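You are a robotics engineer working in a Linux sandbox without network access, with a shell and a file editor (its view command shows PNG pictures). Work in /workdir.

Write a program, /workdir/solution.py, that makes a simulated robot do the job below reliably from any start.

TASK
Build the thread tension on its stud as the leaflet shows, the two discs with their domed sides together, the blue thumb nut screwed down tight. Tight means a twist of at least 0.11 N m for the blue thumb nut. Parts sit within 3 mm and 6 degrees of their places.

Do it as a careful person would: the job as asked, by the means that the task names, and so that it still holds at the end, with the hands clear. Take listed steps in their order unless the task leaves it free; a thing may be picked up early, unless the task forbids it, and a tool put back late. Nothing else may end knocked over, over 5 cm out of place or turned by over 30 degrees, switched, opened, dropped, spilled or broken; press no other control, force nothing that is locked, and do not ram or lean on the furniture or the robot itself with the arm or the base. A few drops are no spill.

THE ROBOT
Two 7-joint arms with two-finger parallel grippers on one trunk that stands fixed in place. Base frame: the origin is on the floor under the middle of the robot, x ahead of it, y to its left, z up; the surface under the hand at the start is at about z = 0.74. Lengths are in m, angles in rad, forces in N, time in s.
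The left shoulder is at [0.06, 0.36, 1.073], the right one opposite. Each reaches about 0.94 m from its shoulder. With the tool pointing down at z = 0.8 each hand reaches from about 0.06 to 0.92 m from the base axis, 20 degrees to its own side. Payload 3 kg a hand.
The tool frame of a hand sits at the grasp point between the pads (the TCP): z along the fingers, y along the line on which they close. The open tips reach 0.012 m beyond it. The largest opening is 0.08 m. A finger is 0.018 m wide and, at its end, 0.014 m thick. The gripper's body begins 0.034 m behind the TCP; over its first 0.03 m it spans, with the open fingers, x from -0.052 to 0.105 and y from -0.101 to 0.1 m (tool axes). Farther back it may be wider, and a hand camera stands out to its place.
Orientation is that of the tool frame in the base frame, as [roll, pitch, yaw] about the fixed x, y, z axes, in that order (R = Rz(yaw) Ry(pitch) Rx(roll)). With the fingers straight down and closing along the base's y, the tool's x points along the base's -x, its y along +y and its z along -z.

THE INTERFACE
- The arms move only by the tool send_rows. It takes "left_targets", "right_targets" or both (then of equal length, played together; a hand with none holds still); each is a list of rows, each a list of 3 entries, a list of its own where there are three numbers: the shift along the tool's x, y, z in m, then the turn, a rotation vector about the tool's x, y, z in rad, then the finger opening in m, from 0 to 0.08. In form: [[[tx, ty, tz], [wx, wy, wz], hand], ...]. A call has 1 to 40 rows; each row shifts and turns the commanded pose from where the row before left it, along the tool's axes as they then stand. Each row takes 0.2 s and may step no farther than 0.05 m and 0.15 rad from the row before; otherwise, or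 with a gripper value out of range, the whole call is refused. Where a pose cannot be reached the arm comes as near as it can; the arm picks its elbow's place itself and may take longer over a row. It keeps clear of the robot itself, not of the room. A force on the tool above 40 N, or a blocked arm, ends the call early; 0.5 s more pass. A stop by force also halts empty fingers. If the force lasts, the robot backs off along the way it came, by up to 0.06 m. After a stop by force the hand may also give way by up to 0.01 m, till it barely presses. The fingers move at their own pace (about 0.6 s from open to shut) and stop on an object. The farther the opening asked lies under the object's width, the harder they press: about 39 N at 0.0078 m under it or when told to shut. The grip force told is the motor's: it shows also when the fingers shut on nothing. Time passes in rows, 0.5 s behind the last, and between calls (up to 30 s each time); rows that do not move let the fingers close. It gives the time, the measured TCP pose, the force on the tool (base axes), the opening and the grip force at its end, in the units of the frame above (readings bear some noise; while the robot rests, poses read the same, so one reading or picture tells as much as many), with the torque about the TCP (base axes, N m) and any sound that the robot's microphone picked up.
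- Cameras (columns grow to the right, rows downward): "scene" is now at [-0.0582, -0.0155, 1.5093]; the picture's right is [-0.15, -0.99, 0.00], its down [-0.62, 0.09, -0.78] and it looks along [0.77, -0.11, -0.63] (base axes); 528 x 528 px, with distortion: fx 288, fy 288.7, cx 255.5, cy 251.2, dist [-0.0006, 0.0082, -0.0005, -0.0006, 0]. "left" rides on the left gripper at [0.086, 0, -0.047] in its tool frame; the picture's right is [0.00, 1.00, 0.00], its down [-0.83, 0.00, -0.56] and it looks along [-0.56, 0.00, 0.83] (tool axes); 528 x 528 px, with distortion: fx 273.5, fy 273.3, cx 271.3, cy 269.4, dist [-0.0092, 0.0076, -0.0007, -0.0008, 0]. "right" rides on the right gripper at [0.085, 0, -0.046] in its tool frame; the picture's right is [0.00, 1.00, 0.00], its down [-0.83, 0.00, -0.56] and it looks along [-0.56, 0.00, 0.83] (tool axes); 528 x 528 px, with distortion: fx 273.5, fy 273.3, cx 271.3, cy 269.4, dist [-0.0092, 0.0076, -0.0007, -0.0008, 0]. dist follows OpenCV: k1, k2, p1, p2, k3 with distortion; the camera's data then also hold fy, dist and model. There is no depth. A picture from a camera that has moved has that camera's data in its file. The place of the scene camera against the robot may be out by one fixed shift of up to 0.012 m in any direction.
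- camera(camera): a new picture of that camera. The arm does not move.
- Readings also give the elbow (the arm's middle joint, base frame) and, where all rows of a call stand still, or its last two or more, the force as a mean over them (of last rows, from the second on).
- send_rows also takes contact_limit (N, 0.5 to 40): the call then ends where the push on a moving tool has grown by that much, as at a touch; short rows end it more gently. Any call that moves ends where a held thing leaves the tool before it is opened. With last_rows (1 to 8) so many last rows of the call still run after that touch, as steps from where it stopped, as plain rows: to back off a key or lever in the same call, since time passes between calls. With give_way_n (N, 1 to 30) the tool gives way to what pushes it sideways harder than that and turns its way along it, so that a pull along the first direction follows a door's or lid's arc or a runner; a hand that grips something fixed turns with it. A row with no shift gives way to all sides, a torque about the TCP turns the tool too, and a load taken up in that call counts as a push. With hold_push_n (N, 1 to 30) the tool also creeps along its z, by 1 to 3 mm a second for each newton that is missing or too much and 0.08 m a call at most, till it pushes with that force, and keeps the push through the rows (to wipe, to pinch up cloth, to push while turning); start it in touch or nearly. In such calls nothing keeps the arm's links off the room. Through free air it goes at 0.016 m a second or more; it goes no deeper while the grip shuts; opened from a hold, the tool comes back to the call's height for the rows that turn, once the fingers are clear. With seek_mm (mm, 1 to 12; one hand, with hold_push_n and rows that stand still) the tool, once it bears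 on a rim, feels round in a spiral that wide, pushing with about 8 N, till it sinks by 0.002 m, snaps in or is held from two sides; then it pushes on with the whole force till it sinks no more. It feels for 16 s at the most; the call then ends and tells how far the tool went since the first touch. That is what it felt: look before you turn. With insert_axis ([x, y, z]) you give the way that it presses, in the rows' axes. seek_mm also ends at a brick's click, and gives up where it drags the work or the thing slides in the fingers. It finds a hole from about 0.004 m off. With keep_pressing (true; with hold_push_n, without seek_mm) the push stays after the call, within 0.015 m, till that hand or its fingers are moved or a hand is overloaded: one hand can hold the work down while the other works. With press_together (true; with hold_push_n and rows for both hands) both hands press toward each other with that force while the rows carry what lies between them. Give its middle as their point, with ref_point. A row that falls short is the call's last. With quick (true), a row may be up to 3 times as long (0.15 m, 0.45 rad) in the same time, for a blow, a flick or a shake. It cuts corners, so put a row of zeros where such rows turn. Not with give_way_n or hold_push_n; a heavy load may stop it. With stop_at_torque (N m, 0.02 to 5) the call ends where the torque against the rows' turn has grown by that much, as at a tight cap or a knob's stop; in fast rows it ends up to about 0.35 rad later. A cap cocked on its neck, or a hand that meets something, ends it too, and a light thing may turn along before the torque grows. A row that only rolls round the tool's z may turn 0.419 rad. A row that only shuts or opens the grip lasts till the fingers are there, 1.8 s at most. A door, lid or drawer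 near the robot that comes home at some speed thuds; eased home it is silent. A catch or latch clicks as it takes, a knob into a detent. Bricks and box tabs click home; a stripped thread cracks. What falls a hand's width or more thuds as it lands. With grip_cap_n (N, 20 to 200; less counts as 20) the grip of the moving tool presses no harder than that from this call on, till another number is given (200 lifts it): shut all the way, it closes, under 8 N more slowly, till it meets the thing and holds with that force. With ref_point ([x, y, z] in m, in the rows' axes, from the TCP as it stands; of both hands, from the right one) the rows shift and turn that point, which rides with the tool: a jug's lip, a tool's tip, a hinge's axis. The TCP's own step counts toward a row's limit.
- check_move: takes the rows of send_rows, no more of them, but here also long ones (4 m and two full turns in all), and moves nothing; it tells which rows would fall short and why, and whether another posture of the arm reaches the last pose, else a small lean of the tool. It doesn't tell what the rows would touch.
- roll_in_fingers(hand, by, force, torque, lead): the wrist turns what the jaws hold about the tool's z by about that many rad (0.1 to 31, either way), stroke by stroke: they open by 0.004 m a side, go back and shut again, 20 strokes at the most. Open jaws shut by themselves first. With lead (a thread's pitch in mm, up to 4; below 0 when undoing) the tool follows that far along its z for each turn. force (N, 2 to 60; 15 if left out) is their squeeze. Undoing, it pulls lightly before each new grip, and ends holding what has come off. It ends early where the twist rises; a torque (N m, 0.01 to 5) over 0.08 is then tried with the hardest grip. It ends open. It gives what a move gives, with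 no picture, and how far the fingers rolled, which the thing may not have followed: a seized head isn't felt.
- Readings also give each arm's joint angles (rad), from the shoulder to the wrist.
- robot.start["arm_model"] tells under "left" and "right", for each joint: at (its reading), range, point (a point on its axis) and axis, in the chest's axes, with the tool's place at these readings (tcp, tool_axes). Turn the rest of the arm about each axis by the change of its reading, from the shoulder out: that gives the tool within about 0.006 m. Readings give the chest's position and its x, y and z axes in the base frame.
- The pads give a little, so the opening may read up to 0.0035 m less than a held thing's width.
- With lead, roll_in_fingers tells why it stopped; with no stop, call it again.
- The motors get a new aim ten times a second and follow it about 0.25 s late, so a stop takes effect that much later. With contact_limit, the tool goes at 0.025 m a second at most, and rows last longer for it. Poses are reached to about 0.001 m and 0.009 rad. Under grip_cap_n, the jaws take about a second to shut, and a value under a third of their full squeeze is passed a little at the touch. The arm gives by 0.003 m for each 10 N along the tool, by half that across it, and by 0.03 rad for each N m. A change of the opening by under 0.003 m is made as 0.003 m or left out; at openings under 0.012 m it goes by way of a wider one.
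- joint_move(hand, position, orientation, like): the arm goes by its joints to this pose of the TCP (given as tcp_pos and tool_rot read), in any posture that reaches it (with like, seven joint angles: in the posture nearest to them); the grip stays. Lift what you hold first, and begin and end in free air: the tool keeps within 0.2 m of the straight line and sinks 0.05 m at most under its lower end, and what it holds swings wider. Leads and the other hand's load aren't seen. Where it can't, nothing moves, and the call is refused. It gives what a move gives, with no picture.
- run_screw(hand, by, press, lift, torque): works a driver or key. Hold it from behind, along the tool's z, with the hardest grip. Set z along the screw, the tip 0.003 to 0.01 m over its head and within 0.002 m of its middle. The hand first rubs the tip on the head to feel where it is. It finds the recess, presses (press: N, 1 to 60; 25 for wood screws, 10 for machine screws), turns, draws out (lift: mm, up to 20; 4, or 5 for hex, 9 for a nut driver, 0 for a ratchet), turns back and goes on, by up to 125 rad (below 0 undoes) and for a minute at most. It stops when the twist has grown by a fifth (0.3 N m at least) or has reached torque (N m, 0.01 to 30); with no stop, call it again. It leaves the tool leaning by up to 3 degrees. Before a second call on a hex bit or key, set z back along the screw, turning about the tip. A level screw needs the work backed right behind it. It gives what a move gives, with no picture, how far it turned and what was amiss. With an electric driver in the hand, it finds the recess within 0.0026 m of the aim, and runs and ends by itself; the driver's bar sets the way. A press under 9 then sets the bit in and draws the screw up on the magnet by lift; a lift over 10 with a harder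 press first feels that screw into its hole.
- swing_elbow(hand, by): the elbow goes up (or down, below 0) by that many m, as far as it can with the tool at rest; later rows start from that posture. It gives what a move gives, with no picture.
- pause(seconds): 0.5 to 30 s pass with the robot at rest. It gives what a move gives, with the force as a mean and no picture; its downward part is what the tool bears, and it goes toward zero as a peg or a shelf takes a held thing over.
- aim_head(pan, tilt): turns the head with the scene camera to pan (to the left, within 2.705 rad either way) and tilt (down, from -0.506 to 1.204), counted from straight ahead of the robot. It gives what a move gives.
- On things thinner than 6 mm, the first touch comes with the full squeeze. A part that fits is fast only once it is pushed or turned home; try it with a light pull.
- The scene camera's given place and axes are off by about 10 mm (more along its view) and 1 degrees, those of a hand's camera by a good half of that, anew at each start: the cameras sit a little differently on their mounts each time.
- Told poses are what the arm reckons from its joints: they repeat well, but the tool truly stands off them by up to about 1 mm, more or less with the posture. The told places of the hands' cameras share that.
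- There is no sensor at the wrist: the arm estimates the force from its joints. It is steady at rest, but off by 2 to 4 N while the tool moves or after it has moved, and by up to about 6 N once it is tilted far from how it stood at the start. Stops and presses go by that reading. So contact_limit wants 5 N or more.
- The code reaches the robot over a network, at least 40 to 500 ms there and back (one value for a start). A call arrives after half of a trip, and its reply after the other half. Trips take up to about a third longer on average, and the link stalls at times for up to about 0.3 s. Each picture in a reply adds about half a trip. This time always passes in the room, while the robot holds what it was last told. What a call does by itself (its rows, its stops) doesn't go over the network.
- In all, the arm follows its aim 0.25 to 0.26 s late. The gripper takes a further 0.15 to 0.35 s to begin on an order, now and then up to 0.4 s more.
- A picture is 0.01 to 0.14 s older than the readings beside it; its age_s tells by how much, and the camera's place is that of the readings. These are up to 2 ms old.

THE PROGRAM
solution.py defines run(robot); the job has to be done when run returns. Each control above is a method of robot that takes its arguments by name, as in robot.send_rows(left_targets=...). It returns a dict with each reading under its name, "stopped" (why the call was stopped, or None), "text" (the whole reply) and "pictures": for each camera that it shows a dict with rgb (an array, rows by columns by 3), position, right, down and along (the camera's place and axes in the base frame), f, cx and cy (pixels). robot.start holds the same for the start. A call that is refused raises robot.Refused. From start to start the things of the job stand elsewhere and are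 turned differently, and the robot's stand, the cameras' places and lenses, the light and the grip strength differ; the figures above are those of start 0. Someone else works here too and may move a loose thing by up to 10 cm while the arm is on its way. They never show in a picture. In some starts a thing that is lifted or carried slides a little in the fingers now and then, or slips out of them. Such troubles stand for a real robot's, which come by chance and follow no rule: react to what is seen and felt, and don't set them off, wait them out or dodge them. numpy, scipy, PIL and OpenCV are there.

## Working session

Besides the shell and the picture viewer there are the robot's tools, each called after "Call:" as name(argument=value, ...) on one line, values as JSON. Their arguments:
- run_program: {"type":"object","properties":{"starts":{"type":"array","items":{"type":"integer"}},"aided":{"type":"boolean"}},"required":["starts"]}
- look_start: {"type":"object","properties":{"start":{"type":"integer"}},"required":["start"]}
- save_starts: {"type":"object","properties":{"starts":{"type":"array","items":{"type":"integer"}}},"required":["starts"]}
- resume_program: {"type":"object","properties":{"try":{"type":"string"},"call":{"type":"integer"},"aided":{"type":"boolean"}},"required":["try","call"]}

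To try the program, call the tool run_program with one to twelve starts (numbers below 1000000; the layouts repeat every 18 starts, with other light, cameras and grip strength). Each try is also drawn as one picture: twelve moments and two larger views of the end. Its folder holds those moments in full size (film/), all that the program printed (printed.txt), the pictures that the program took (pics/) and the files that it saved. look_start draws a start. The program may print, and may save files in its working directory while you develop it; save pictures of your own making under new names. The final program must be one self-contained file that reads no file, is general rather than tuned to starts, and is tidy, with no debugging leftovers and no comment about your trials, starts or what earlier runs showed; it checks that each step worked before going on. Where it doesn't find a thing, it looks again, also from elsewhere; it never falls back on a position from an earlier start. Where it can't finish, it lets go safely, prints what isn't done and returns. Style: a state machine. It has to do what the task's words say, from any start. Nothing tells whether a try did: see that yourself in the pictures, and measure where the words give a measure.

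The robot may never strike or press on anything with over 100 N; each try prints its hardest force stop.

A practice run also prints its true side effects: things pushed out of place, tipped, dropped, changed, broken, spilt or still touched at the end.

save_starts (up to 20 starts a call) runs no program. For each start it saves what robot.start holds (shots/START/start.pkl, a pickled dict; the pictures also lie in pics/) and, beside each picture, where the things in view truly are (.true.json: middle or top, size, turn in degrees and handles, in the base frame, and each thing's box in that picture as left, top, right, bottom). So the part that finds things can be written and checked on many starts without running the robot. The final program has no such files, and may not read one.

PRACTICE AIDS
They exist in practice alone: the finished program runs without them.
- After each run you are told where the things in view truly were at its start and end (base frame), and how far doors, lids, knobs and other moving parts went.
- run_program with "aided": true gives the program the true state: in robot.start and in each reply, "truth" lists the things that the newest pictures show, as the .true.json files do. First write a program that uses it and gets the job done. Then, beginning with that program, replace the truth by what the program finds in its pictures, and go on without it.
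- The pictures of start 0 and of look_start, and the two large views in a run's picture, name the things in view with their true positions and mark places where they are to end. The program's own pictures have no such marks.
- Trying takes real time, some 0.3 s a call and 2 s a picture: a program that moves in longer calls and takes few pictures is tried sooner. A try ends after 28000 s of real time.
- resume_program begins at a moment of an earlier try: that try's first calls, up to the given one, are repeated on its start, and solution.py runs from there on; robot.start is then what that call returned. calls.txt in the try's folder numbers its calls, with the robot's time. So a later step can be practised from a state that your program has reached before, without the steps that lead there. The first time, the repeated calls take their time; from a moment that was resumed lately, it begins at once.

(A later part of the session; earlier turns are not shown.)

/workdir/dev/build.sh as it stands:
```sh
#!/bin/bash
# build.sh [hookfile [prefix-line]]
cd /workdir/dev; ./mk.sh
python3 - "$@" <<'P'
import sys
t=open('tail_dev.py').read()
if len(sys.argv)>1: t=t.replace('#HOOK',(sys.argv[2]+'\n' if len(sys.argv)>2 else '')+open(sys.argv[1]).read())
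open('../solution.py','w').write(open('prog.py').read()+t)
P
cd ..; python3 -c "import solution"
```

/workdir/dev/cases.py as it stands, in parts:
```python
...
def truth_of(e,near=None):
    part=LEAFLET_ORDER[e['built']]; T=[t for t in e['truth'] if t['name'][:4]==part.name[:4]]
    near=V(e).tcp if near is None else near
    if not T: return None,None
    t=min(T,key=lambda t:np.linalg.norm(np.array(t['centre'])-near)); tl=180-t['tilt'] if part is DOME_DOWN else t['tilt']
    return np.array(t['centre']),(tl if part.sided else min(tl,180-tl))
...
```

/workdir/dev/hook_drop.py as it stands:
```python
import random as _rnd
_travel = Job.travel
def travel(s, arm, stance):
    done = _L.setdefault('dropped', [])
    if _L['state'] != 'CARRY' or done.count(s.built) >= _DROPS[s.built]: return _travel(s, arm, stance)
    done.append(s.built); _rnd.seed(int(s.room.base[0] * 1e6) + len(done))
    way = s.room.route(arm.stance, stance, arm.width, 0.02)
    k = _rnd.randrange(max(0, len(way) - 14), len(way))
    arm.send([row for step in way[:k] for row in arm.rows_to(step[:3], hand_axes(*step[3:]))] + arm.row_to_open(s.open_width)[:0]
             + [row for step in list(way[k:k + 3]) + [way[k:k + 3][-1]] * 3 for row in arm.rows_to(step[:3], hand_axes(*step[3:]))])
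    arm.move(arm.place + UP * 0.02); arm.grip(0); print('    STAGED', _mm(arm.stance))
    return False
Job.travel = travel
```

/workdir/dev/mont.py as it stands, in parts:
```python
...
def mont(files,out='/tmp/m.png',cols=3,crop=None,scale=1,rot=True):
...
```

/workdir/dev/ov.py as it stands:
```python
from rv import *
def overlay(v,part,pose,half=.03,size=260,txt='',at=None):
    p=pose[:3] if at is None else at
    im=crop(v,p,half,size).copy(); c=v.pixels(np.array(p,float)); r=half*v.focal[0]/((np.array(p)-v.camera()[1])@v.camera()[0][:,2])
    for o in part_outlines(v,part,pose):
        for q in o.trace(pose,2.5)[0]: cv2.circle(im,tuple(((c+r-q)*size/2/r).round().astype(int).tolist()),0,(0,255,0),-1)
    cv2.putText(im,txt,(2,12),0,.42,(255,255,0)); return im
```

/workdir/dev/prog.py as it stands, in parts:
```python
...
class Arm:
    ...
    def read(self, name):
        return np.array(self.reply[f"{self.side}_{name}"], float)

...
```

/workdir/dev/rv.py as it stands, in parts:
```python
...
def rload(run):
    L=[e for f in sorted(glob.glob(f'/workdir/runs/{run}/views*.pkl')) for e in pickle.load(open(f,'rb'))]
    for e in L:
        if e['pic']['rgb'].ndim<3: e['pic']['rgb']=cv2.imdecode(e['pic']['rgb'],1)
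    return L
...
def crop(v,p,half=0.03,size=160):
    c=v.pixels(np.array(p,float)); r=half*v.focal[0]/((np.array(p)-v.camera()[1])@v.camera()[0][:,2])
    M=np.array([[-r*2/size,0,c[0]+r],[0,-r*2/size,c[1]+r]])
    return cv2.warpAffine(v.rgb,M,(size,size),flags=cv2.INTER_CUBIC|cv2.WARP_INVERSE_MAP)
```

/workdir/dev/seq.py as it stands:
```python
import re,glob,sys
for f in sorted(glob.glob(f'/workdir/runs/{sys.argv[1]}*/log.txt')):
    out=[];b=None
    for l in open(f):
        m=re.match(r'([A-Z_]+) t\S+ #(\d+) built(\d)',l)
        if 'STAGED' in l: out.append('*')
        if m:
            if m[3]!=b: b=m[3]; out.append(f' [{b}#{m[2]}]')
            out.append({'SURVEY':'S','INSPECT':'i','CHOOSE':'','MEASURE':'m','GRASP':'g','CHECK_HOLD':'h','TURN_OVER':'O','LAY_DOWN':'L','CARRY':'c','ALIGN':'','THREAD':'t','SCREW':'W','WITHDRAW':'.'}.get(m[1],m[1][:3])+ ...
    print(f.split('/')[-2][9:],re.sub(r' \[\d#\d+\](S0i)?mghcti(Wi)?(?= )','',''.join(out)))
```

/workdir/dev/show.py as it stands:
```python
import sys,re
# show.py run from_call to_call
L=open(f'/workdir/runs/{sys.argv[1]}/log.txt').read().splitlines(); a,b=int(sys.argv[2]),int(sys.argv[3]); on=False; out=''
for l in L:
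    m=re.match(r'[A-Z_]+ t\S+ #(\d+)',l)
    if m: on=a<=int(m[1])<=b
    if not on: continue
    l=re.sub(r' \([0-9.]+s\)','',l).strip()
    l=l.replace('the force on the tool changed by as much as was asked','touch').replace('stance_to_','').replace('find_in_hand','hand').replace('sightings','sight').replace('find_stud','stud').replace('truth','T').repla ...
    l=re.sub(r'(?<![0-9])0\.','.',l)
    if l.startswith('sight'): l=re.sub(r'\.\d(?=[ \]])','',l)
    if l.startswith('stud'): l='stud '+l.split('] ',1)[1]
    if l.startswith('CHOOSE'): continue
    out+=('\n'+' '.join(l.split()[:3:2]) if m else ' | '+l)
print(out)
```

```bash
cd /workdir/dev; ./build.sh hook_drop.py '_DROPS=[1,1,1,1,2,1,1]'; cp prog.py prog_026.py
```

```text
(no output)
```

Call:
run_program(starts=[72,73,74,75,76,77,78,79], aided=true)

```text
start 72: the program ran to its end; ended at 1224 s after 501 calls; force stops 0; side effects: none; picture: runs/026_start72/film.png
truly, at the start (base frame, m): red felt washer middle [0.577, -0.3, 0.764], turned -79.0 degrees; tension disc middle [0.658, 0.07, 0.764], turned -107.0 degrees; tension disc middle [0.59, -0.365, 0.764], turned -79.0 degrees; brass release washer middle [0.618, -0.056, 0.764], turned -107.0 degrees; cone spring middle [0.677, 0.133, 0.771], turned -107.0 degrees; black stop washer middle [0.565, -0.235, 0.764], turned -79.0 degrees; blue thumb nut middle [0.638, 0.007, 0.768], turned -107.0 degrees; short peg board middle [0.577, -0.3, 0.753], turned -79.0 degrees; long peg board middle [0.648, 0.038, 0.753], turned -107.0 degrees
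truly, at the end (base frame, m): red felt washer middle [0.669, -0.175, 0.78], turned -142.0 degrees; tension disc middle [0.669, -0.175, 0.784], turned -70.0 degrees; tension disc middle [0.669, -0.175, 0.789], turned -94.0 degrees; brass release washer middle [0.669, -0.175, 0.793], turned 135.0 degrees; cone spring middle [0.669, -0.175, 0.804], turned 168.0 degrees; black stop washer middle [0.669, -0.175, 0.814], turned -101.0 degrees; blue thumb nut middle [0.669, -0.175, 0.822], turned -153.0 degrees; short peg board middle [0.577, -0.3, 0.753], turned -79.0 degrees
The red felt washer has left the fingers; looking for it.
The tension disc, dome up has left the fingers; looking for it.
The tension disc, dome up has not come up with the hand.
The tension disc, dome down has left the fingers; looking for it.
The brass release washer has left the fingers; looking for it.
The cone spring has left the fingers; looking for it.
The cone spring has not come up with the hand.
The cone spring has left the fingers; looking for it.
The black stop washer has left the fingers; looking for it.
The blue thumb nut has left the fingers; looking for it.
The blue thumb nut has left the fingers; looking for it. built 7 SURV10 MEAS22 GRAS21 LAY_5 TURN2 THRE6 SCRE1

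start 73: the program ran to its end; ended at 703 s after 358 calls; force stops 0; side effects: none; picture: runs/026_start73/film.png
truly, at the start (base frame, m): red felt washer middle [0.71, -0.094, 0.764], turned -55.0 degrees; tension disc middle [0.742, 0.372, 0.764], turned -91.0 degrees; tension disc middle [0.748, -0.149, 0.764], turned -55.0 degrees; brass release washer middle [0.741, 0.24, 0.764], turned -91.0 degrees; cone spring middle [0.743, 0.438, 0.771], turned -91.0 degrees; black stop washer middle [0.673, -0.04, 0.764], turned -55.0 degrees; blue thumb nut middle [0.742, 0.306, 0.768], turned -91.0 degrees; short peg board middle [0.71, -0.094, 0.753], turned -55.0 degrees; long peg board middle [0.742, 0.339, 0.753], turned -91.0 degrees
truly, at the end (base frame, m): tension disc middle [0.796, 0.108, 0.784], turned -166.0 degrees; tension disc middle [0.795, 0.108, 0.789], turned -35.0 degrees; brass release washer middle [0.796, 0.108, 0.793], turned 179.0 degrees; cone spring middle [0.763, 0.319, 0.761], turned -91.0 degrees; black stop washer middle [0.673, -0.04, 0.764], turned -55.0 degrees; blue thumb nut middle [0.742, 0.306, 0.768], turned -91.0 degrees
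The red felt washer has left the fingers; looking for it.
The tension disc, dome up has left the fingers; looking for it.
The tension disc, dome down has left the fingers; looking for it.
The brass release washer has left the fingers; looking for it.
The cone spring has left the fingers; looking for it.
Cannot find the cone spring.
Not done: cone spring; black stop washer; blue thumb nut built 4 SURV14 MEAS23 GRAS11 LAY_2 TURN0 THRE4 SCRE0

start 74: the program ran to its end; ended at 751 s after 446 calls; force stops 1, the hardest at 40 N; side effects: none; picture: runs/026_start74/film.png
truly, at the start (base frame, m): red felt washer middle [0.638, -0.244, 0.764], turned -82.0 degrees; tension disc middle [0.634, 0.211, 0.764], turned -82.0 degrees; tension disc middle [0.648, -0.309, 0.764], turned -82.0 degrees; brass release washer middle [0.652, 0.08, 0.764], turned -82.0 degrees; cone spring middle [0.625, 0.276, 0.771], turned -82.0 degrees; black stop washer middle [0.629, -0.178, 0.764], turned -82.0 degrees; blue thumb nut middle [0.643, 0.146, 0.768], turned -82.0 degrees; short peg board middle [0.638, -0.244, 0.753], turned -82.0 degrees; long peg board middle [0.639, 0.178, 0.753], turned -82.0 degrees; leaflet middle [0.881, -0.138, 0.873], turned -77.0 degrees
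truly, at the end (base frame, m): tension disc middle [0.669, -0.026, 0.784], turned 67.0 degrees; tension disc middle [0.669, -0.026, 0.789], turned -94.0 degrees; brass release washer middle [0.635, 0.023, 0.742], turned 114.0 degrees; cone spring middle [0.628, 0.282, 0.771], turned -80.0 degrees; black stop washer middle [0.63, -0.183, 0.764], turned -82.0 degrees; blue thumb nut middle [0.65, 0.152, 0.768], turned -80.0 degrees; short peg board middle [0.64, -0.247, 0.753], turned -82.0 degrees
The red felt washer has left the fingers; looking for it.
The tension disc, dome up has left the fingers; looking for it.
The tension disc, dome down has left the fingers; looking for it.
The brass release washer has left the fingers; looking for it.
The brass release washer has not come up with the hand.
The brass release washer has not come up with the hand.
Cannot get the brass release washer into its place.
Not done: brass release washer; cone spring; black stop washer; blue thumb nut built 3 SURV5 MEAS40 GRAS37 LAY_1 TURN0 THRE4 SCRE0

start 75: the program ran to its end; ended at 822 s after 436 calls; force stops 0; side effects: none; picture: runs/026_start75/film.png
truly, at the start (base frame, m): red felt washer middle [0.558, -0.084, 0.764], turned -66.0 degrees; tension disc middle [0.543, 0.254, 0.764], turned -109.0 degrees; tension disc middle [0.584, -0.144, 0.764], turned -66.0 degrees; brass release washer middle [0.499, 0.13, 0.764], turned -109.0 degrees; cone spring middle [0.564, 0.317, 0.771], turned -109.0 degrees; black stop washer middle [0.531, -0.024, 0.764], turned -66.0 degrees; blue thumb nut middle [0.521, 0.192, 0.768], turned -109.0 degrees; short peg board middle [0.558, -0.084, 0.753], turned -66.0 degrees; long peg board middle [0.532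, 0.223, 0.753], turned -109.0 degrees
truly, at the end (base frame, m): tension disc middle [0.654, 0.085, 0.784], turned 102.0 degrees; tension disc middle [0.654, 0.085, 0.789], turned -107.0 degrees; brass release washer middle [0.654, 0.085, 0.793], turned -103.0 degrees; cone spring middle [0.655, 0.085, 0.804], turned -91.0 degrees; black stop washer middle [0.654, 0.085, 0.814], turned -39.0 degrees; blue thumb nut middle [0.654, 0.085, 0.822], turned -120.0 degrees; long peg board middle [0.532, 0.223, 0.753], turned -109.0 degrees
The red felt washer has left the fingers; looking for it.
The tension disc, dome up has left the fingers; looking for it.
The tension disc, dome up has not come up with the hand.
The tension disc, dome up has left the fingers; looking for it.
The tension disc, dome down has left the fingers; looking for it.
The brass release washer has left the fingers; looking for it.
The cone spring has left the fingers; looking for it.
The cone spring has left the fingers; looking for it.
The black stop washer has left the fingers; looking for it.
The blue thumb nut has left the fingers; looking for it. built 7 SURV10 MEAS20 GRAS17 LAY_1 TURN0 THRE6 SCRE1

start 76: the program ran to its end; ended at 874 s after 402 calls; force stops 0; side effects: none; picture: runs/026_start76/film.png
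truly, at the start (base frame, m): red felt washer middle [0.603, -0.196, 0.764], turned -90.0 degrees; tension disc middle [0.66, 0.201, 0.764], turned -122.0 degrees; tension disc middle [0.603, -0.262, 0.764], turned -90.0 degrees; brass release washer middle [0.59, 0.09, 0.764], turned -122.0 degrees; cone spring middle [0.696, 0.257, 0.771], turned -122.0 degrees; black stop washer middle [0.602, -0.13, 0.764], turned -90.0 degrees; blue thumb nut middle [0.625, 0.145, 0.768], turned -122.0 degrees; long peg board middle [0.643, 0.173, 0.753], turned -122.0 degrees; short peg board middle [0.603, -0.196, 0.753], turned -90.0 degrees; leaflet middle [0.886, -0.177, 0.873], turned -94.0 degrees
truly, at the end (base frame, m): red felt washer middle [0.702, -0.082, 0.78], turned -93.0 degrees; tension disc middle [0.702, -0.082, 0.784], turned -178.0 degrees; tension disc middle [0.702, -0.082, 0.789], turned -90.0 degrees; brass release washer middle [0.702, -0.082, 0.793], turned -142.0 degrees; cone spring middle [0.701, -0.081, 0.804], turned -167.0 degrees; black stop washer middle [0.702, -0.082, 0.814], turned 41.0 degrees; blue thumb nut middle [0.702, -0.082, 0.822], turned -109.0 degrees; short peg board middle [0.602, -0.197, 0.753], turned -89.0 degrees
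The red felt washer has left the fingers; looking for it.
The tension disc, dome up has left the fingers; looking for it.
The tension disc, dome down has left the fingers; looking for it.
The brass release washer has left the fingers; looking for it.
The cone spring has left the fingers; looking for it.
The cone spring has left the fingers; looking for it.
The black stop washer has left the fingers; looking for it.
The blue thumb nut has left the fingers; looking for it. built 7 SURV9 MEAS17 GRAS15 LAY_2 TURN0 THRE5 SCRE1

start 77: the program ran to its end; ended at 470 s after 266 calls; force stops 0; side effects: none; picture: runs/026_start77/film.png
truly, at the start (base frame, m): red felt washer middle [0.564, -0.343, 0.764], turned -126.0 degrees; tension disc middle [0.591, 0.046, 0.764], turned -79.0 degrees; tension disc middle [0.525, -0.397, 0.764], turned -126.0 degrees; brass release washer middle [0.617, -0.084, 0.764], turned -79.0 degrees; cone spring middle [0.579, 0.11, 0.771], turned -79.0 degrees; black stop washer middle [0.603, -0.29, 0.764], turned -126.0 degrees; blue thumb nut middle [0.604, -0.019, 0.768], turned -79.0 degrees; long peg board middle [0.598, 0.013, 0.753], turned -79.0 degrees; short peg board middle [0.564, -0.343, 0.753], turned -126.0 degrees
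truly, at the end (base frame, m): red felt washer middle [0.605, -0.186, 0.742], turned -135.0 degrees; tension disc middle [0.591, 0.046, 0.764], turned -79.0 degrees; tension disc middle [0.525, -0.397, 0.764], turned -126.0 degrees; brass release washer middle [0.617, -0.084, 0.764], turned -79.0 degrees; cone spring middle [0.579, 0.11, 0.771], turned -79.0 degrees; black stop washer middle [0.603, -0.29, 0.764], turned -126.0 degrees; blue thumb nut middle [0.604, -0.019, 0.768], turned -79.0 degrees; short peg board middle [0.564, -0.343, 0.753], turned -126.0 degrees
The red felt washer has left the fingers; looking for it.
Cannot get the red felt washer into its place.
Not done: red felt washer; tension disc, dome up; tension disc, dome down; brass release washer; cone spring; black stop washer; blue thumb nut built 0 SURV2 MEAS31 GRAS30 LAY_0 TURN0 THRE0 SCRE0

start 78: the program ran to its end; ended at 902 s after 408 calls; force stops 0; side effects: none; picture: runs/026_start78/film.png
truly, at the start (base frame, m): red felt washer middle [0.702, -0.216, 0.764], turned -60.0 degrees; tension disc middle [0.645, 0.311, 0.764], turned -80.0 degrees; tension disc middle [0.735, -0.273, 0.764], turned -60.0 degrees; brass release washer middle [0.669, 0.181, 0.764], turned -80.0 degrees; cone spring middle [0.633, 0.376, 0.771], turned -80.0 degrees; black stop washer middle [0.668, -0.159, 0.764], turned -60.0 degrees; blue thumb nut middle [0.657, 0.246, 0.768], turned -80.0 degrees; short peg board middle [0.702, -0.216, 0.753], turned -60.0 degrees; long peg board middle [0.651, 0.279, 0.753], turned -80.0 degrees
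truly, at the end (base frame, m): tension disc middle [0.692, 0.022, 0.784], turned -4.0 degrees; tension disc middle [0.692, 0.022, 0.789], turned -133.0 degrees; brass release washer middle [0.692, 0.022, 0.793], turned 10.0 degrees; cone spring middle [0.691, 0.022, 0.804], turned -21.0 degrees; black stop washer middle [0.692, 0.022, 0.814], turned -23.0 degrees; blue thumb nut middle [0.692, 0.022, 0.822], turned -21.0 degrees; long peg board middle [0.651, 0.279, 0.753], turned -80.0 degrees
The red felt washer has left the fingers; looking for it.
The tension disc, dome up has left the fingers; looking for it.
The tension disc, dome down has left the fingers; looking for it.
The tension disc, dome down has left the fingers; looking for it.
The brass release washer has left the fingers; looking for it.
The cone spring has left the fingers; looking for it.
The cone spring has left the fingers; looking for it.
The black stop washer has left the fingers; looking for it.
The blue thumb nut has left the fingers; looking for it. built 7 SURV10 MEAS16 GRAS15 LAY_1 TURN0 THRE6 SCRE1

start 79: the program ran to its end; ended at 942 s after 467 calls; force stops 0; side effects: none; picture: runs/026_start79/film.png
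truly, at the start (base frame, m): red felt washer middle [0.775, -0.127, 0.764], turned -92.0 degrees; tension disc middle [0.688, 0.252, 0.764], turned -114.0 degrees; tension disc middle [0.773, -0.193, 0.764], turned -92.0 degrees; brass release washer middle [0.635, 0.131, 0.764], turned -114.0 degrees; cone spring middle [0.714, 0.312, 0.771], turned -114.0 degrees; black stop washer middle [0.778, -0.062, 0.764], turned -92.0 degrees; blue thumb nut middle [0.661, 0.191, 0.768], turned -114.0 degrees; long peg board middle [0.675, 0.221, 0.753], turned -114.0 degrees; short peg board middle [0.775, -0.127, 0.753], turned -92.0 degrees
truly, at the end (base frame, m): tension disc middle [0.702, 0.057, 0.784], turned -93.0 degrees; tension disc middle [0.702, 0.058, 0.789], turned -96.0 degrees; brass release washer middle [0.702, 0.057, 0.793], turned -113.0 degrees; cone spring middle [0.701, 0.058, 0.804], turned -111.0 degrees; black stop washer middle [0.702, 0.057, 0.814], turned -84.0 degrees; blue thumb nut middle [0.702, 0.058, 0.822], turned 149.0 degrees
The red felt washer has left the fingers; looking for it.
The tension disc, dome up has left the fingers; looking for it.
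The tension disc, dome down has left the fingers; looking for it.
The brass release washer has left the fingers; looking for it.
The cone spring has left the fingers; looking for it.
The black stop washer has left the fingers; looking for it.
The blue thumb nut has left the fingers; looking for it. built 7 SURV8 MEAS24 GRAS23 LAY_3 TURN0 THRE7 SCRE1
```

```bash
cd /workdir; python3 dev/seq.py 026; python3 dev/show.py 026_start77 28 75 | cut -c1-380
```

```text
72  [0#0]S0imghc*S24imghcti [1#53]mghc*S67immghmghO102L117mghcti [2#142]mghc*S157i [3#166]mghc*S181imghcL204mghcti [4#226]mghc*S241imghmghc*S274imghL292mghL306mghcti [5#328]mghc*S342imghcti [6#376]mghc*S390imghO409L424S426imghctiWi [7#500].
73  [0#0]S0imghc*S24imghcti [1#52]mmghc*S72immghcti [2#105]mghL117mghc*S136imghcti [3#164]mghc*S179imghL199mghcti [4#225]mghc*S240imS253iS262iS271immmmRECiS299immS316imS329iS338immRECiS357.
74  [0#0]S0imghc*S24imghL44mghctti [1#77]mmghc*S97immghcti [2#135]mghc*S150imghcti [3#178]mghc*S193imgmgmgmgmgmgmgmgmgmgmgmgmgmgmgmgmgmgmgmgmgmgmgmghmgmgmghmgmgm.
75  [0#0]S0imghc*S24imghcti [1#57]mmghc*S76immghmghcS111immghcti [2#144]mghc*S159imghcti [3#193]mghc*S208imghL227mghcti [4#249]mghc*S264imghc*S287imghcti [5#318]mghc*S332i [6#341]mghc*S355imghctiWi [7#435].
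76  [0#0]S0imghc*S23i [1#32]mmghc*S52immghcti [2#83]mghc*S98imghcti [3#132]mghc*S146i [4#155]mghc*S170imghL189mghL203mghc*S220imghcti [5#253]mghc*S267imghcti [6#294]mghc*S308imghctiWi [7#401].
77  [0#0]S0imghc*S24imgmgmgmgmgmgmgmgmgmgmgmgmgmgmgmgmgmgmgmgmgmgmgmgmgmgmgmgmgm.
78  [0#0]S0imghc*S25imghcti [1#52]mghc*S67immghcti [2#106]mghc*S121imghL140S142imghcti [3#170]mghc*S186imghcti [4#219]mghc*S233imghc*S256i [5#265]mghc*S280imghcti [6#313]mghc*S328imghctiWi [7#407].
79  [0#0]S0imghc*S25imghL45mghcti [1#72]mghc*S87immgmghL120mghcti [2#141]mghc*S157imghctti [3#199]mghc*S214imghcti [4#241]mghc*S255i [5#264]mghc*S279imgmgmgmgmgmgmghL355mghcti [6#376]mghc*S391imghctiWi [7#466].

INSPECT #31 | view9 #33 right [643.9 -186.9 857.1 0 0] w.0801 T[([.605,-.186,.742],0)] | stud [645.4 -188.4 826.1] .96 | locate [652.8 -194.5 780.2 0 0 1.00] 0 | sight [596 -186 764].49 | sight_by_shape [604 -185 740].92
MEASURE #33 | view10 #35 right [604.3 -186.0 858.9 0 0] w.0451 T[([.605,-.186,.742],0)] | sight [591 -186 764].48 | view11 #37 right [591.2 -186.3 858.2 -1.05 -0] w.0409 T[([.605,-.186,.742],0)] | measure [604.5 -184.5 742.1 0 0 1.00] .93
GRASP #37 | grasp [600.5 -184.0 751.7 -.13 0] | #39 t65.4 STOP stopped in row 7 (right hand): touch |  z=[.6,-.1837,.7815] w=.0409
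MEASURE #41 | view12 #43 right [604.7 -184.9 858.3 0 0] w.0409 T[([.605,-.186,.742],0)] | sight [591 -186 764].48 | view13 #45 right [591.6 -186.1 858.3 -1.05 -0] w.0409 T[([.605,-.186,.742],0)] | measure [604.6 -184.6 742.1 0 0 1.00] .89
GRASP #45 | grasp [600.6 -184.1 751.7 -.13 0] | #47 t78.6 STOP stopped in row 7 (right hand): touch |  z=[.6004,-.1842,.7817] w=.0409
MEASURE #49 | view14 #51 right [604.5 -184.4 858.2 0 0] w.0409 T[([.605,-.186,.742],0)] | sight [591 -186 764].48 | view15 #53 right [590.5 -186.3 858.6 -1.04 0] w.0409 T[([.605,-.186,.742],0)] | measure [604.3 -184.7 742.1 0 0 1.00] .93
GRASP #53 | grasp [600.4 -185.7 751.7 .26 0] | #55 t92.4 STOP stopped in row 5 (right hand): touch |  z=[.6004,-.1861,.7903] w=.0409
MEASURE #57 | view16 #59 right [604.4 -184.2 857.9 .01 -0] w.0409 T[([.605,-.186,.742],0)] | sight [591 -186 764].48 | view17 #61 right [591.3 -186.8 858.0 -1.05 0] w.0409 T[([.605,-.186,.742],0)] | measure [604.5 -184.7 742.1 0 0 1.00] .90
GRASP #61 | grasp [600.5 -184.1 751.7 -.13 0] | #63 t106.1 STOP stopped in row 7 (right hand): touch |  z=[.6005,-.184,.7816] w=.0409
MEASURE #65 | view18 #67 right [604.2 -184.9 858.0 0 0] w.0409 T[([.605,-.186,.742],0)] | sight [591 -186 764].49 | view19 #69 right [591.1 -185.9 858.3 -1.05 0] w.0409 T[([.605,-.186,.742],0)] | measure [604.4 -184.7 742.1 0 0 1.00] .89
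GRASP #69 | grasp [601.0 -182.7 751.7 -.52 0] | #71 t118.4 STOP stopped in row 4 (right hand): touch |  z=[.6007,-.1836,.7904] w=.0409
MEASURE #73 | view20 #75 right [604.4 -184.3 858.1 0 0] w.0409 T[([.605,-.186,.742],0)] | sight [591 -186 764].49 | view21 #77 right [591.1 -186.3 858.4 -1.05 0] w.0409 T[([.605,-.186,.742],0)] | measure [604.7 -184.9 742.1 0 0 1.00] .91
```

```bash
cd /workdir/dev; cat > /tmp/v.py <<'P'
import sys; sys.path.insert(0,'/workdir/dev')
from cases import *
ims=[]
for r,b in (('026_start77',0),('026_start74',3),('026_start73',4)):
    L=rload(r); K=[i for i,e in enumerate(L) if e['built']==b and e['state']=='MEASURE']
    s=next(i for i,e in enumerate(L) if e['built']==b and e['state']=='SURVEY' and i>2)
    K=[k for k in K if k>s]
    for k in (K[:2]+K[-2:] if b!=4 else [s,s+1]+K[:2]):
        v=V(L[k]); c,t=truth_of(L[k])
        if c is None: c=np.array([.763,.319,.761])
        im=crop(v,c,.08,320).copy(); cv2.putText(im,f'{r} {k} {c} {t}',(2,12),0,.4,(255,255,0)); ims.append(im)
mont(ims,cols=4,rot=False)
P
OMP_NUM_THREADS=1 python3 /tmp/v.py
```

```text
(no output)
```

View /tmp/m.png

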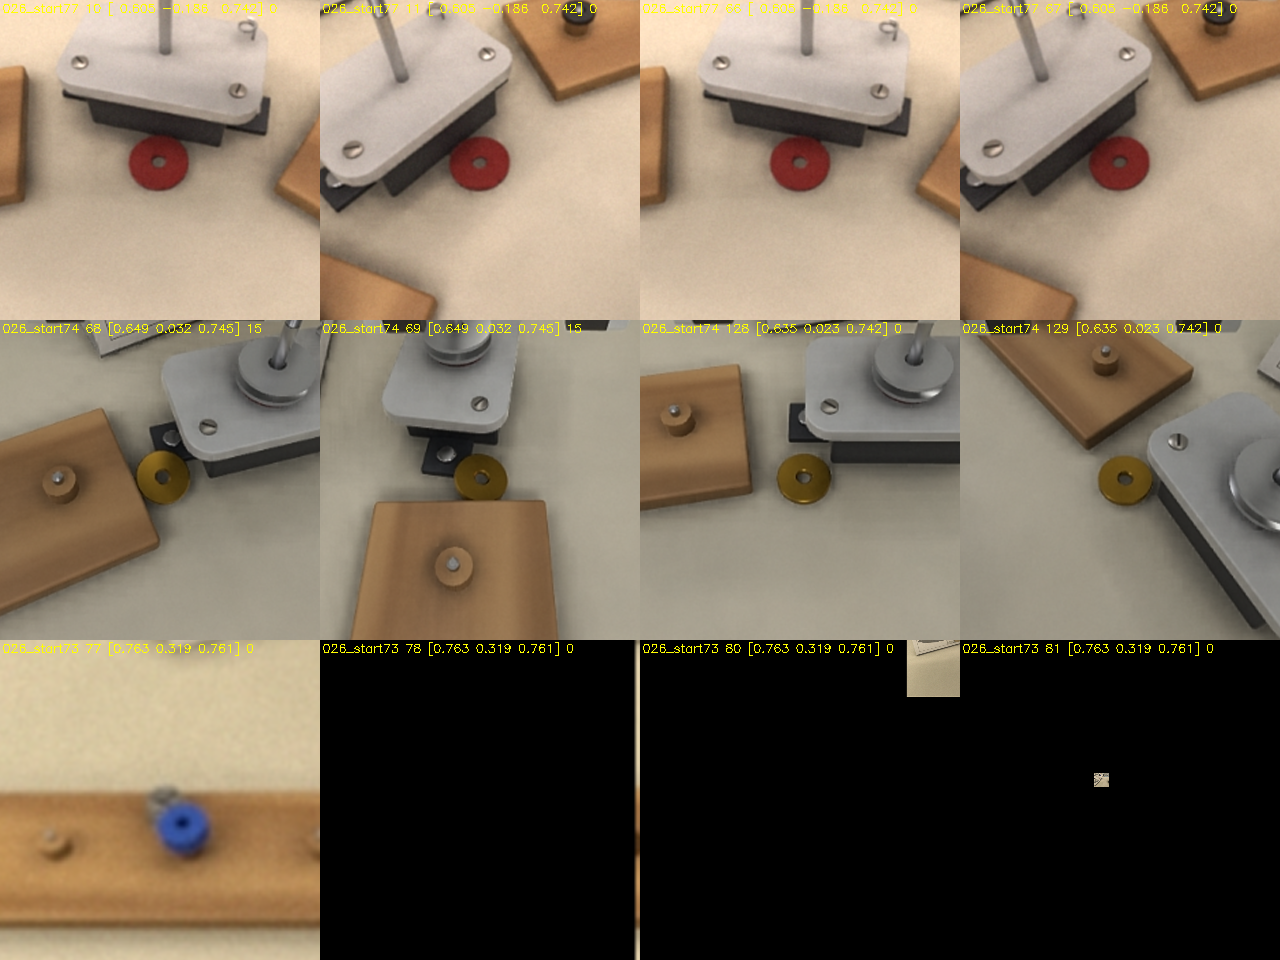

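```bash
cd /workdir; cat > dev/drops.py <<'P'
import re,glob,sys,numpy as np
for f in sorted(g for p in sys.argv[1:] for g in glob.glob(f'/workdir/runs/{p}*/log.txt')):
    L=open(f).read().splitlines(); staged=False; base=None; src=None
    for i,l in enumerate(L):
        m=re.match(r'([A-Z_]+) t\S+ #(\d+) built(\d) ?(\[[^\]]+\])?',l)
        if m:
            st,b=m[1],int(m[3])
            if st=='GRASP': staged=False; src=np.array(m[4][1:-1].split()[:3],float); na=0
            if st=='ALIGN': na+=1
        if 'STAGED [' in l: staged=True
        if 'find_stud' in l: base=np.array(re.findall(r'\[([^\]]+)\]',l)[0].split()[:3],float)
        if 'has left the fingers' in l and not staged:
            T=next((eval(x.split('truth')[1]) for x in L[i:] if 'truth[(' in x),[])
            print(f.split('/')[-2],b,st,na,'way',np.linalg.norm((src-base)[:2]).round(),[(int(np.linalg.norm(np.array(c[:2])*1e3-src[:2])),int(np.linalg.norm(np.array(c[:2])*1e3-base[:2])),c[2],t) for c,t in T if np.linalg.norm(np.array(c[:2])*1e3-base[:2])>5])
P
python3 dev/drops.py 018 019 024 025 026; python3 dev/show.py 026_start74 193 440 | grep ^GRASP | sed 's/stopped in row//; s/ | view.*locate/ loc/' | cut -c1-200;  python3 dev/show.py 026_start79 279 360 | grep ^GRASP | cut -c1-250
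```

```text
018_start12 2 ALIGN 1 way 246.0 [(34, 211, 0.754, 180)]
018_start12 2 CHECK_HOLD 0 way 214.0 [(10, 220, 0.754, 180)]
018_start9 2 ALIGN 1 way 283.0 [(26, 267, 0.754, 180)]
018_start9 2 CHECK_HOLD 0 way 268.0 [(2, 268, 0.754, 180)]
019_start54 4 CHECK_HOLD 0 way 227.0 [(2, 225, 0.761, 0)]
019_start54 4 CHECK_HOLD 0 way 226.0 [(2, 223, 0.761, 0)]
019_start54 4 CHECK_HOLD 0 way 146.0 [(2, 146, 0.749, 0)]
019_start54 4 CHECK_HOLD 0 way 216.0 [(1, 215, 0.749, 0)]
019_start56 4 CHECK_HOLD 0 way 68.0 [(5, 68, 0.749, 104)]
019_start57 1 ALIGN 1 way 305.0 [(207, 97, 0.742, 0), (119, 239, 0.764, 180)]
019_start60 4 LAY_DOWN 1 way 78.0 [(98, 58, 0.749, 180)]
019_start60 5 ALIGN 1 way 206.0 [(123, 100, 0.742, 0)]
024_start62 3 ALIGN 1 way 136.0 [(51, 84, 0.742, 0)]
024_start63 2 LAY_DOWN 0 way 283.0 [(40, 249, 0.754, 180)]
024_start66 2 ALIGN 1 way 246.0 [(80, 166, 0.754, 180)]
025_start62 2 LAY_DOWN 0 way 225.0 [(108, 152, 0.754, 180)]
025_start68 3 ALIGN 1 way 141.0 [(53, 87, 0.742, 0)]
025_start68 4 ALIGN 1 way 343.0 [(177, 172, 0.749, 104)]
026_start72 6 LAY_DOWN 0 way 149.0 [(222, 258, 0.746, 0)]
026_start75 1 ALIGN 1 way 110.0 [(24, 87, 0.742, 0), (323, 239, 0.764, 180)]
026_start78 2 LAY_DOWN 0 way 274.0 [(287, 131, 0.742, 180)]
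GRASP #206 | grasp [648.4 32.8 753.3 -1.31 .21] loc [650.5 29.7 746.1 -.26 -.09 .96] .31 | #210 t326.1 STOP  1 (right hand): the force on the tool passed its limit at 40 N (the readings are from after
GRASP #216 | grasp [648.9 25.7 753.3 -.92 .21] | #218 t340.9 STOP  11 (right hand): touch |  z=[.6475,.0276,.7659] w=.0385
GRASP #224 | grasp [646.1 32.9 753.3 -1.31 .21] | #226 t355.0 STOP  12 (right hand): touch |  z=[.6468,.0333,.7561] w=.0385
GRASP #232 | grasp [648.1 33.7 753.3 1.44 -.21] | #234 t373.0 STOP  11 (right hand): touch |  z=[.6488,.0357,.7661] w=.0385
GRASP #240 | grasp [645.6 28.6 753.3 -.52 .21] | #242 t388.5 STOP  6 (right hand): touch |  z=[.64,.0323,.7883] w=.0385
GRASP #248 | grasp [649.0 25.5 753.3 -.92 .21] | #250 t401.6 STOP  11 (right hand): touch |  z=[.6478,.0281,.7659] w=.0385
GRASP #256 | grasp [645.6 33.0 753.3 -1.31 .21] | #258 t415.2 STOP  12 (right hand): touch |  z=[.6454,.0343,.7562] w=.0381
GRASP #264 | grasp [639.0 28.5 754.3 -.13 .42] | #266 t430.9 STOP  10 (right hand): touch |  z=[.632,.0284,.7707] w=.0385
GRASP #272 | grasp [648.4 33.3 753.3 1.44 -.21] | #274 t448.3 STOP  11 (right hand): touch |  z=[.6492,.0358,.7661] w=.0385
GRASP #280 | grasp [646.0 28.3 753.3 -.52 .21] | #282 t463.5 STOP  5 (right hand): touch |  z=[.6396,.0324,.7885] w=.0385
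GRASP #288 | grasp [649.0 25.9 753.3 -.92 .21] | #290 t476.9 STOP  11 (right hand): touch |  z=[.6489,.0282,.7658] w=.0381
GRASP #296 | grasp [639.0 28.7 754.3 -.13 .42] | #298 t492.5 STOP  12 (right hand): touch |  z=[.6336,.0294,.767] w=.0385
GRASP #304 | grasp [646.1 33.1 753.3 -1.31 .21] loc [649.3 25.6 745.2 -.22 -.07 .97] .31
GRASP #315 | grasp [638.9 20.9 753.3 -.52 .21] | #317 t524.9 STOP  12 (right hand): touch |  z=[.6367,.0229,.7656] w=.0378
GRASP #323 | grasp [625.7 18.5 754.3 .26 .42] | #325 t540.2 STOP  13 (right hand): touch |  z=[.6231,.018,.7628] w=.0381
GRASP #331 | grasp [631.4 21.7 751.7 -.13 0] | #333 t554.8 STOP  12 (right hand): touch |  z=[.6322,.0222,.7643] w=.0381
GRASP #339 | grasp [625.6 18.1 754.3 .26 .42] | #341 t569.0 STOP  13 (right hand): touch |  z=[.6232,.0187,.7625] w=.0381
GRASP #347 | grasp [633.9 23.0 753.3 -.92 .21] | #349 t581.6 STOP  11 (right hand): touch |  z=[.6332,.0253,.7659] w=.0381
GRASP #355 | grasp [636.7 20.0 753.3 -.52 .21] | #357 t595.5 STOP  11 (right hand): touch |  z=[.634,.0226,.7661] w=.0381
GRASP #363 | grasp [632.6 21.5 753.3 -.13 .21] | #365 t609.9 STOP  11 (right hand): touch |  z=[.6312,.0224,.7661] w=.0381
GRASP #371 | grasp [634.0 23.1 753.3 -.92 .21] | #373 t622.4 STOP  11 (right hand): touch |  z=[.6329,.0254,.7658] w=.0381
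GRASP #379 | grasp [625.6 18.4 754.3 .26 .42] | #381 t638.2 STOP  13 (right hand): touch |  z=[.6226,.0177,.7612] w=.0381
GRASP #387 | grasp [631.1 21.7 751.7 -.13 0] | #389 t653.2 STOP  12 (right hand): touch |  z=[.6313,.0215,.7642] w=.0378
GRASP #395 | grasp [634.0 23.1 753.3 -.92 .21] loc [636.5 22.0 742.4 0 0 1.00] .82 | #401 t669.1 STOP  3 (right hand): the held thing left the tool |  z=[.6323,.0262,.7708] w=.0
GRASP #406 | grasp [624.9 18.6 754.3 .26 .42] | #408 t683.9 STOP  13 (right hand): touch |  z=[.6232,.0184,.7608] w=.0381
GRASP #414 | grasp [635.9 20.3 753.3 -.52 .21] | #416 t697.4 STOP  11 (right hand): touch |  z=[.6335,.0214,.7659] w=.0381
GRASP #422 | grasp [633.0 22.9 753.3 -.92 .21] | #424 t710.9 STOP  12 (right hand): touch |  z=[.633,.0229,.7558] w=.0381 loc [635.6 22.1 742.4 0 0 1.00] .89 | #428 t713.7 STOP stopped in row 2 (right
GRASP #433 | grasp [633.0 23.3 753.3 -.92 .21] | #435 t726.8 STOP  12 (right hand): touch |  z=[.6334,.0237,.7559] w=.0381
GRASP #292 | grasp [725.0 -29.7 754.3 .65 .42] | #294 t503.8 STOP stopped in row 13 (left hand): touch |  z=[.7219,-.0317,.7652] w=.0308
GRASP #300 | grasp [732.7 -23.4 755.6 1.05 .42] | #302 t518.3 STOP stopped in row 13 (left hand): touch |  z=[.7318,-.0273,.7656] w=.0308
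GRASP #308 | grasp [736.0 -25.6 754.1 -.39 0] | view100 #311 left [736.6 -25.6 753.3 -.39 -0] w.0308 T[([.732,-.025,.75],90)] | locate [732.3 -24.4 748.6 -.90 -.43 -.01] .64
GRASP #318 | grasp [731.2 -18.5 754.7 1.70 0] | view103 #321 left [730.8 -18.3 754.7 1.70 -0] w.0308 T[([.732,-.023,.75],90)] | locate [733.7 -15.9 748.7 .18 .57 .81] .19
GRASP #328 | grasp [728.9 -15.1 754.3 -.79 0] | view106 #331 left [729.7 -15.5 755.4 -.79 -.01] w.0308 T[([.731,-.015,.75],90)] | locate [729.1 -15.4 748.3 -.96 -.13 .26] .06
GRASP #339 | grasp [732.9 -14.7 757.0 1.57 0] | view109 #342 left [732.6 -14.8 756.6 1.57 0] w.0308 T[([.734,-.018,.75],90)] | locate [729.2 -25.0 751.1 .39 .38 .84] .26
GRASP #349 | grasp [735.1 -10.1 752.7 -.39 0] | view112 #352 left [735.4 -9.8 753.7 -.39 -0] w.0308 T[([.733,-09,.75],90)] | locate [734.8 -9.6 746.7 -.96 -.01 .27] .16
```

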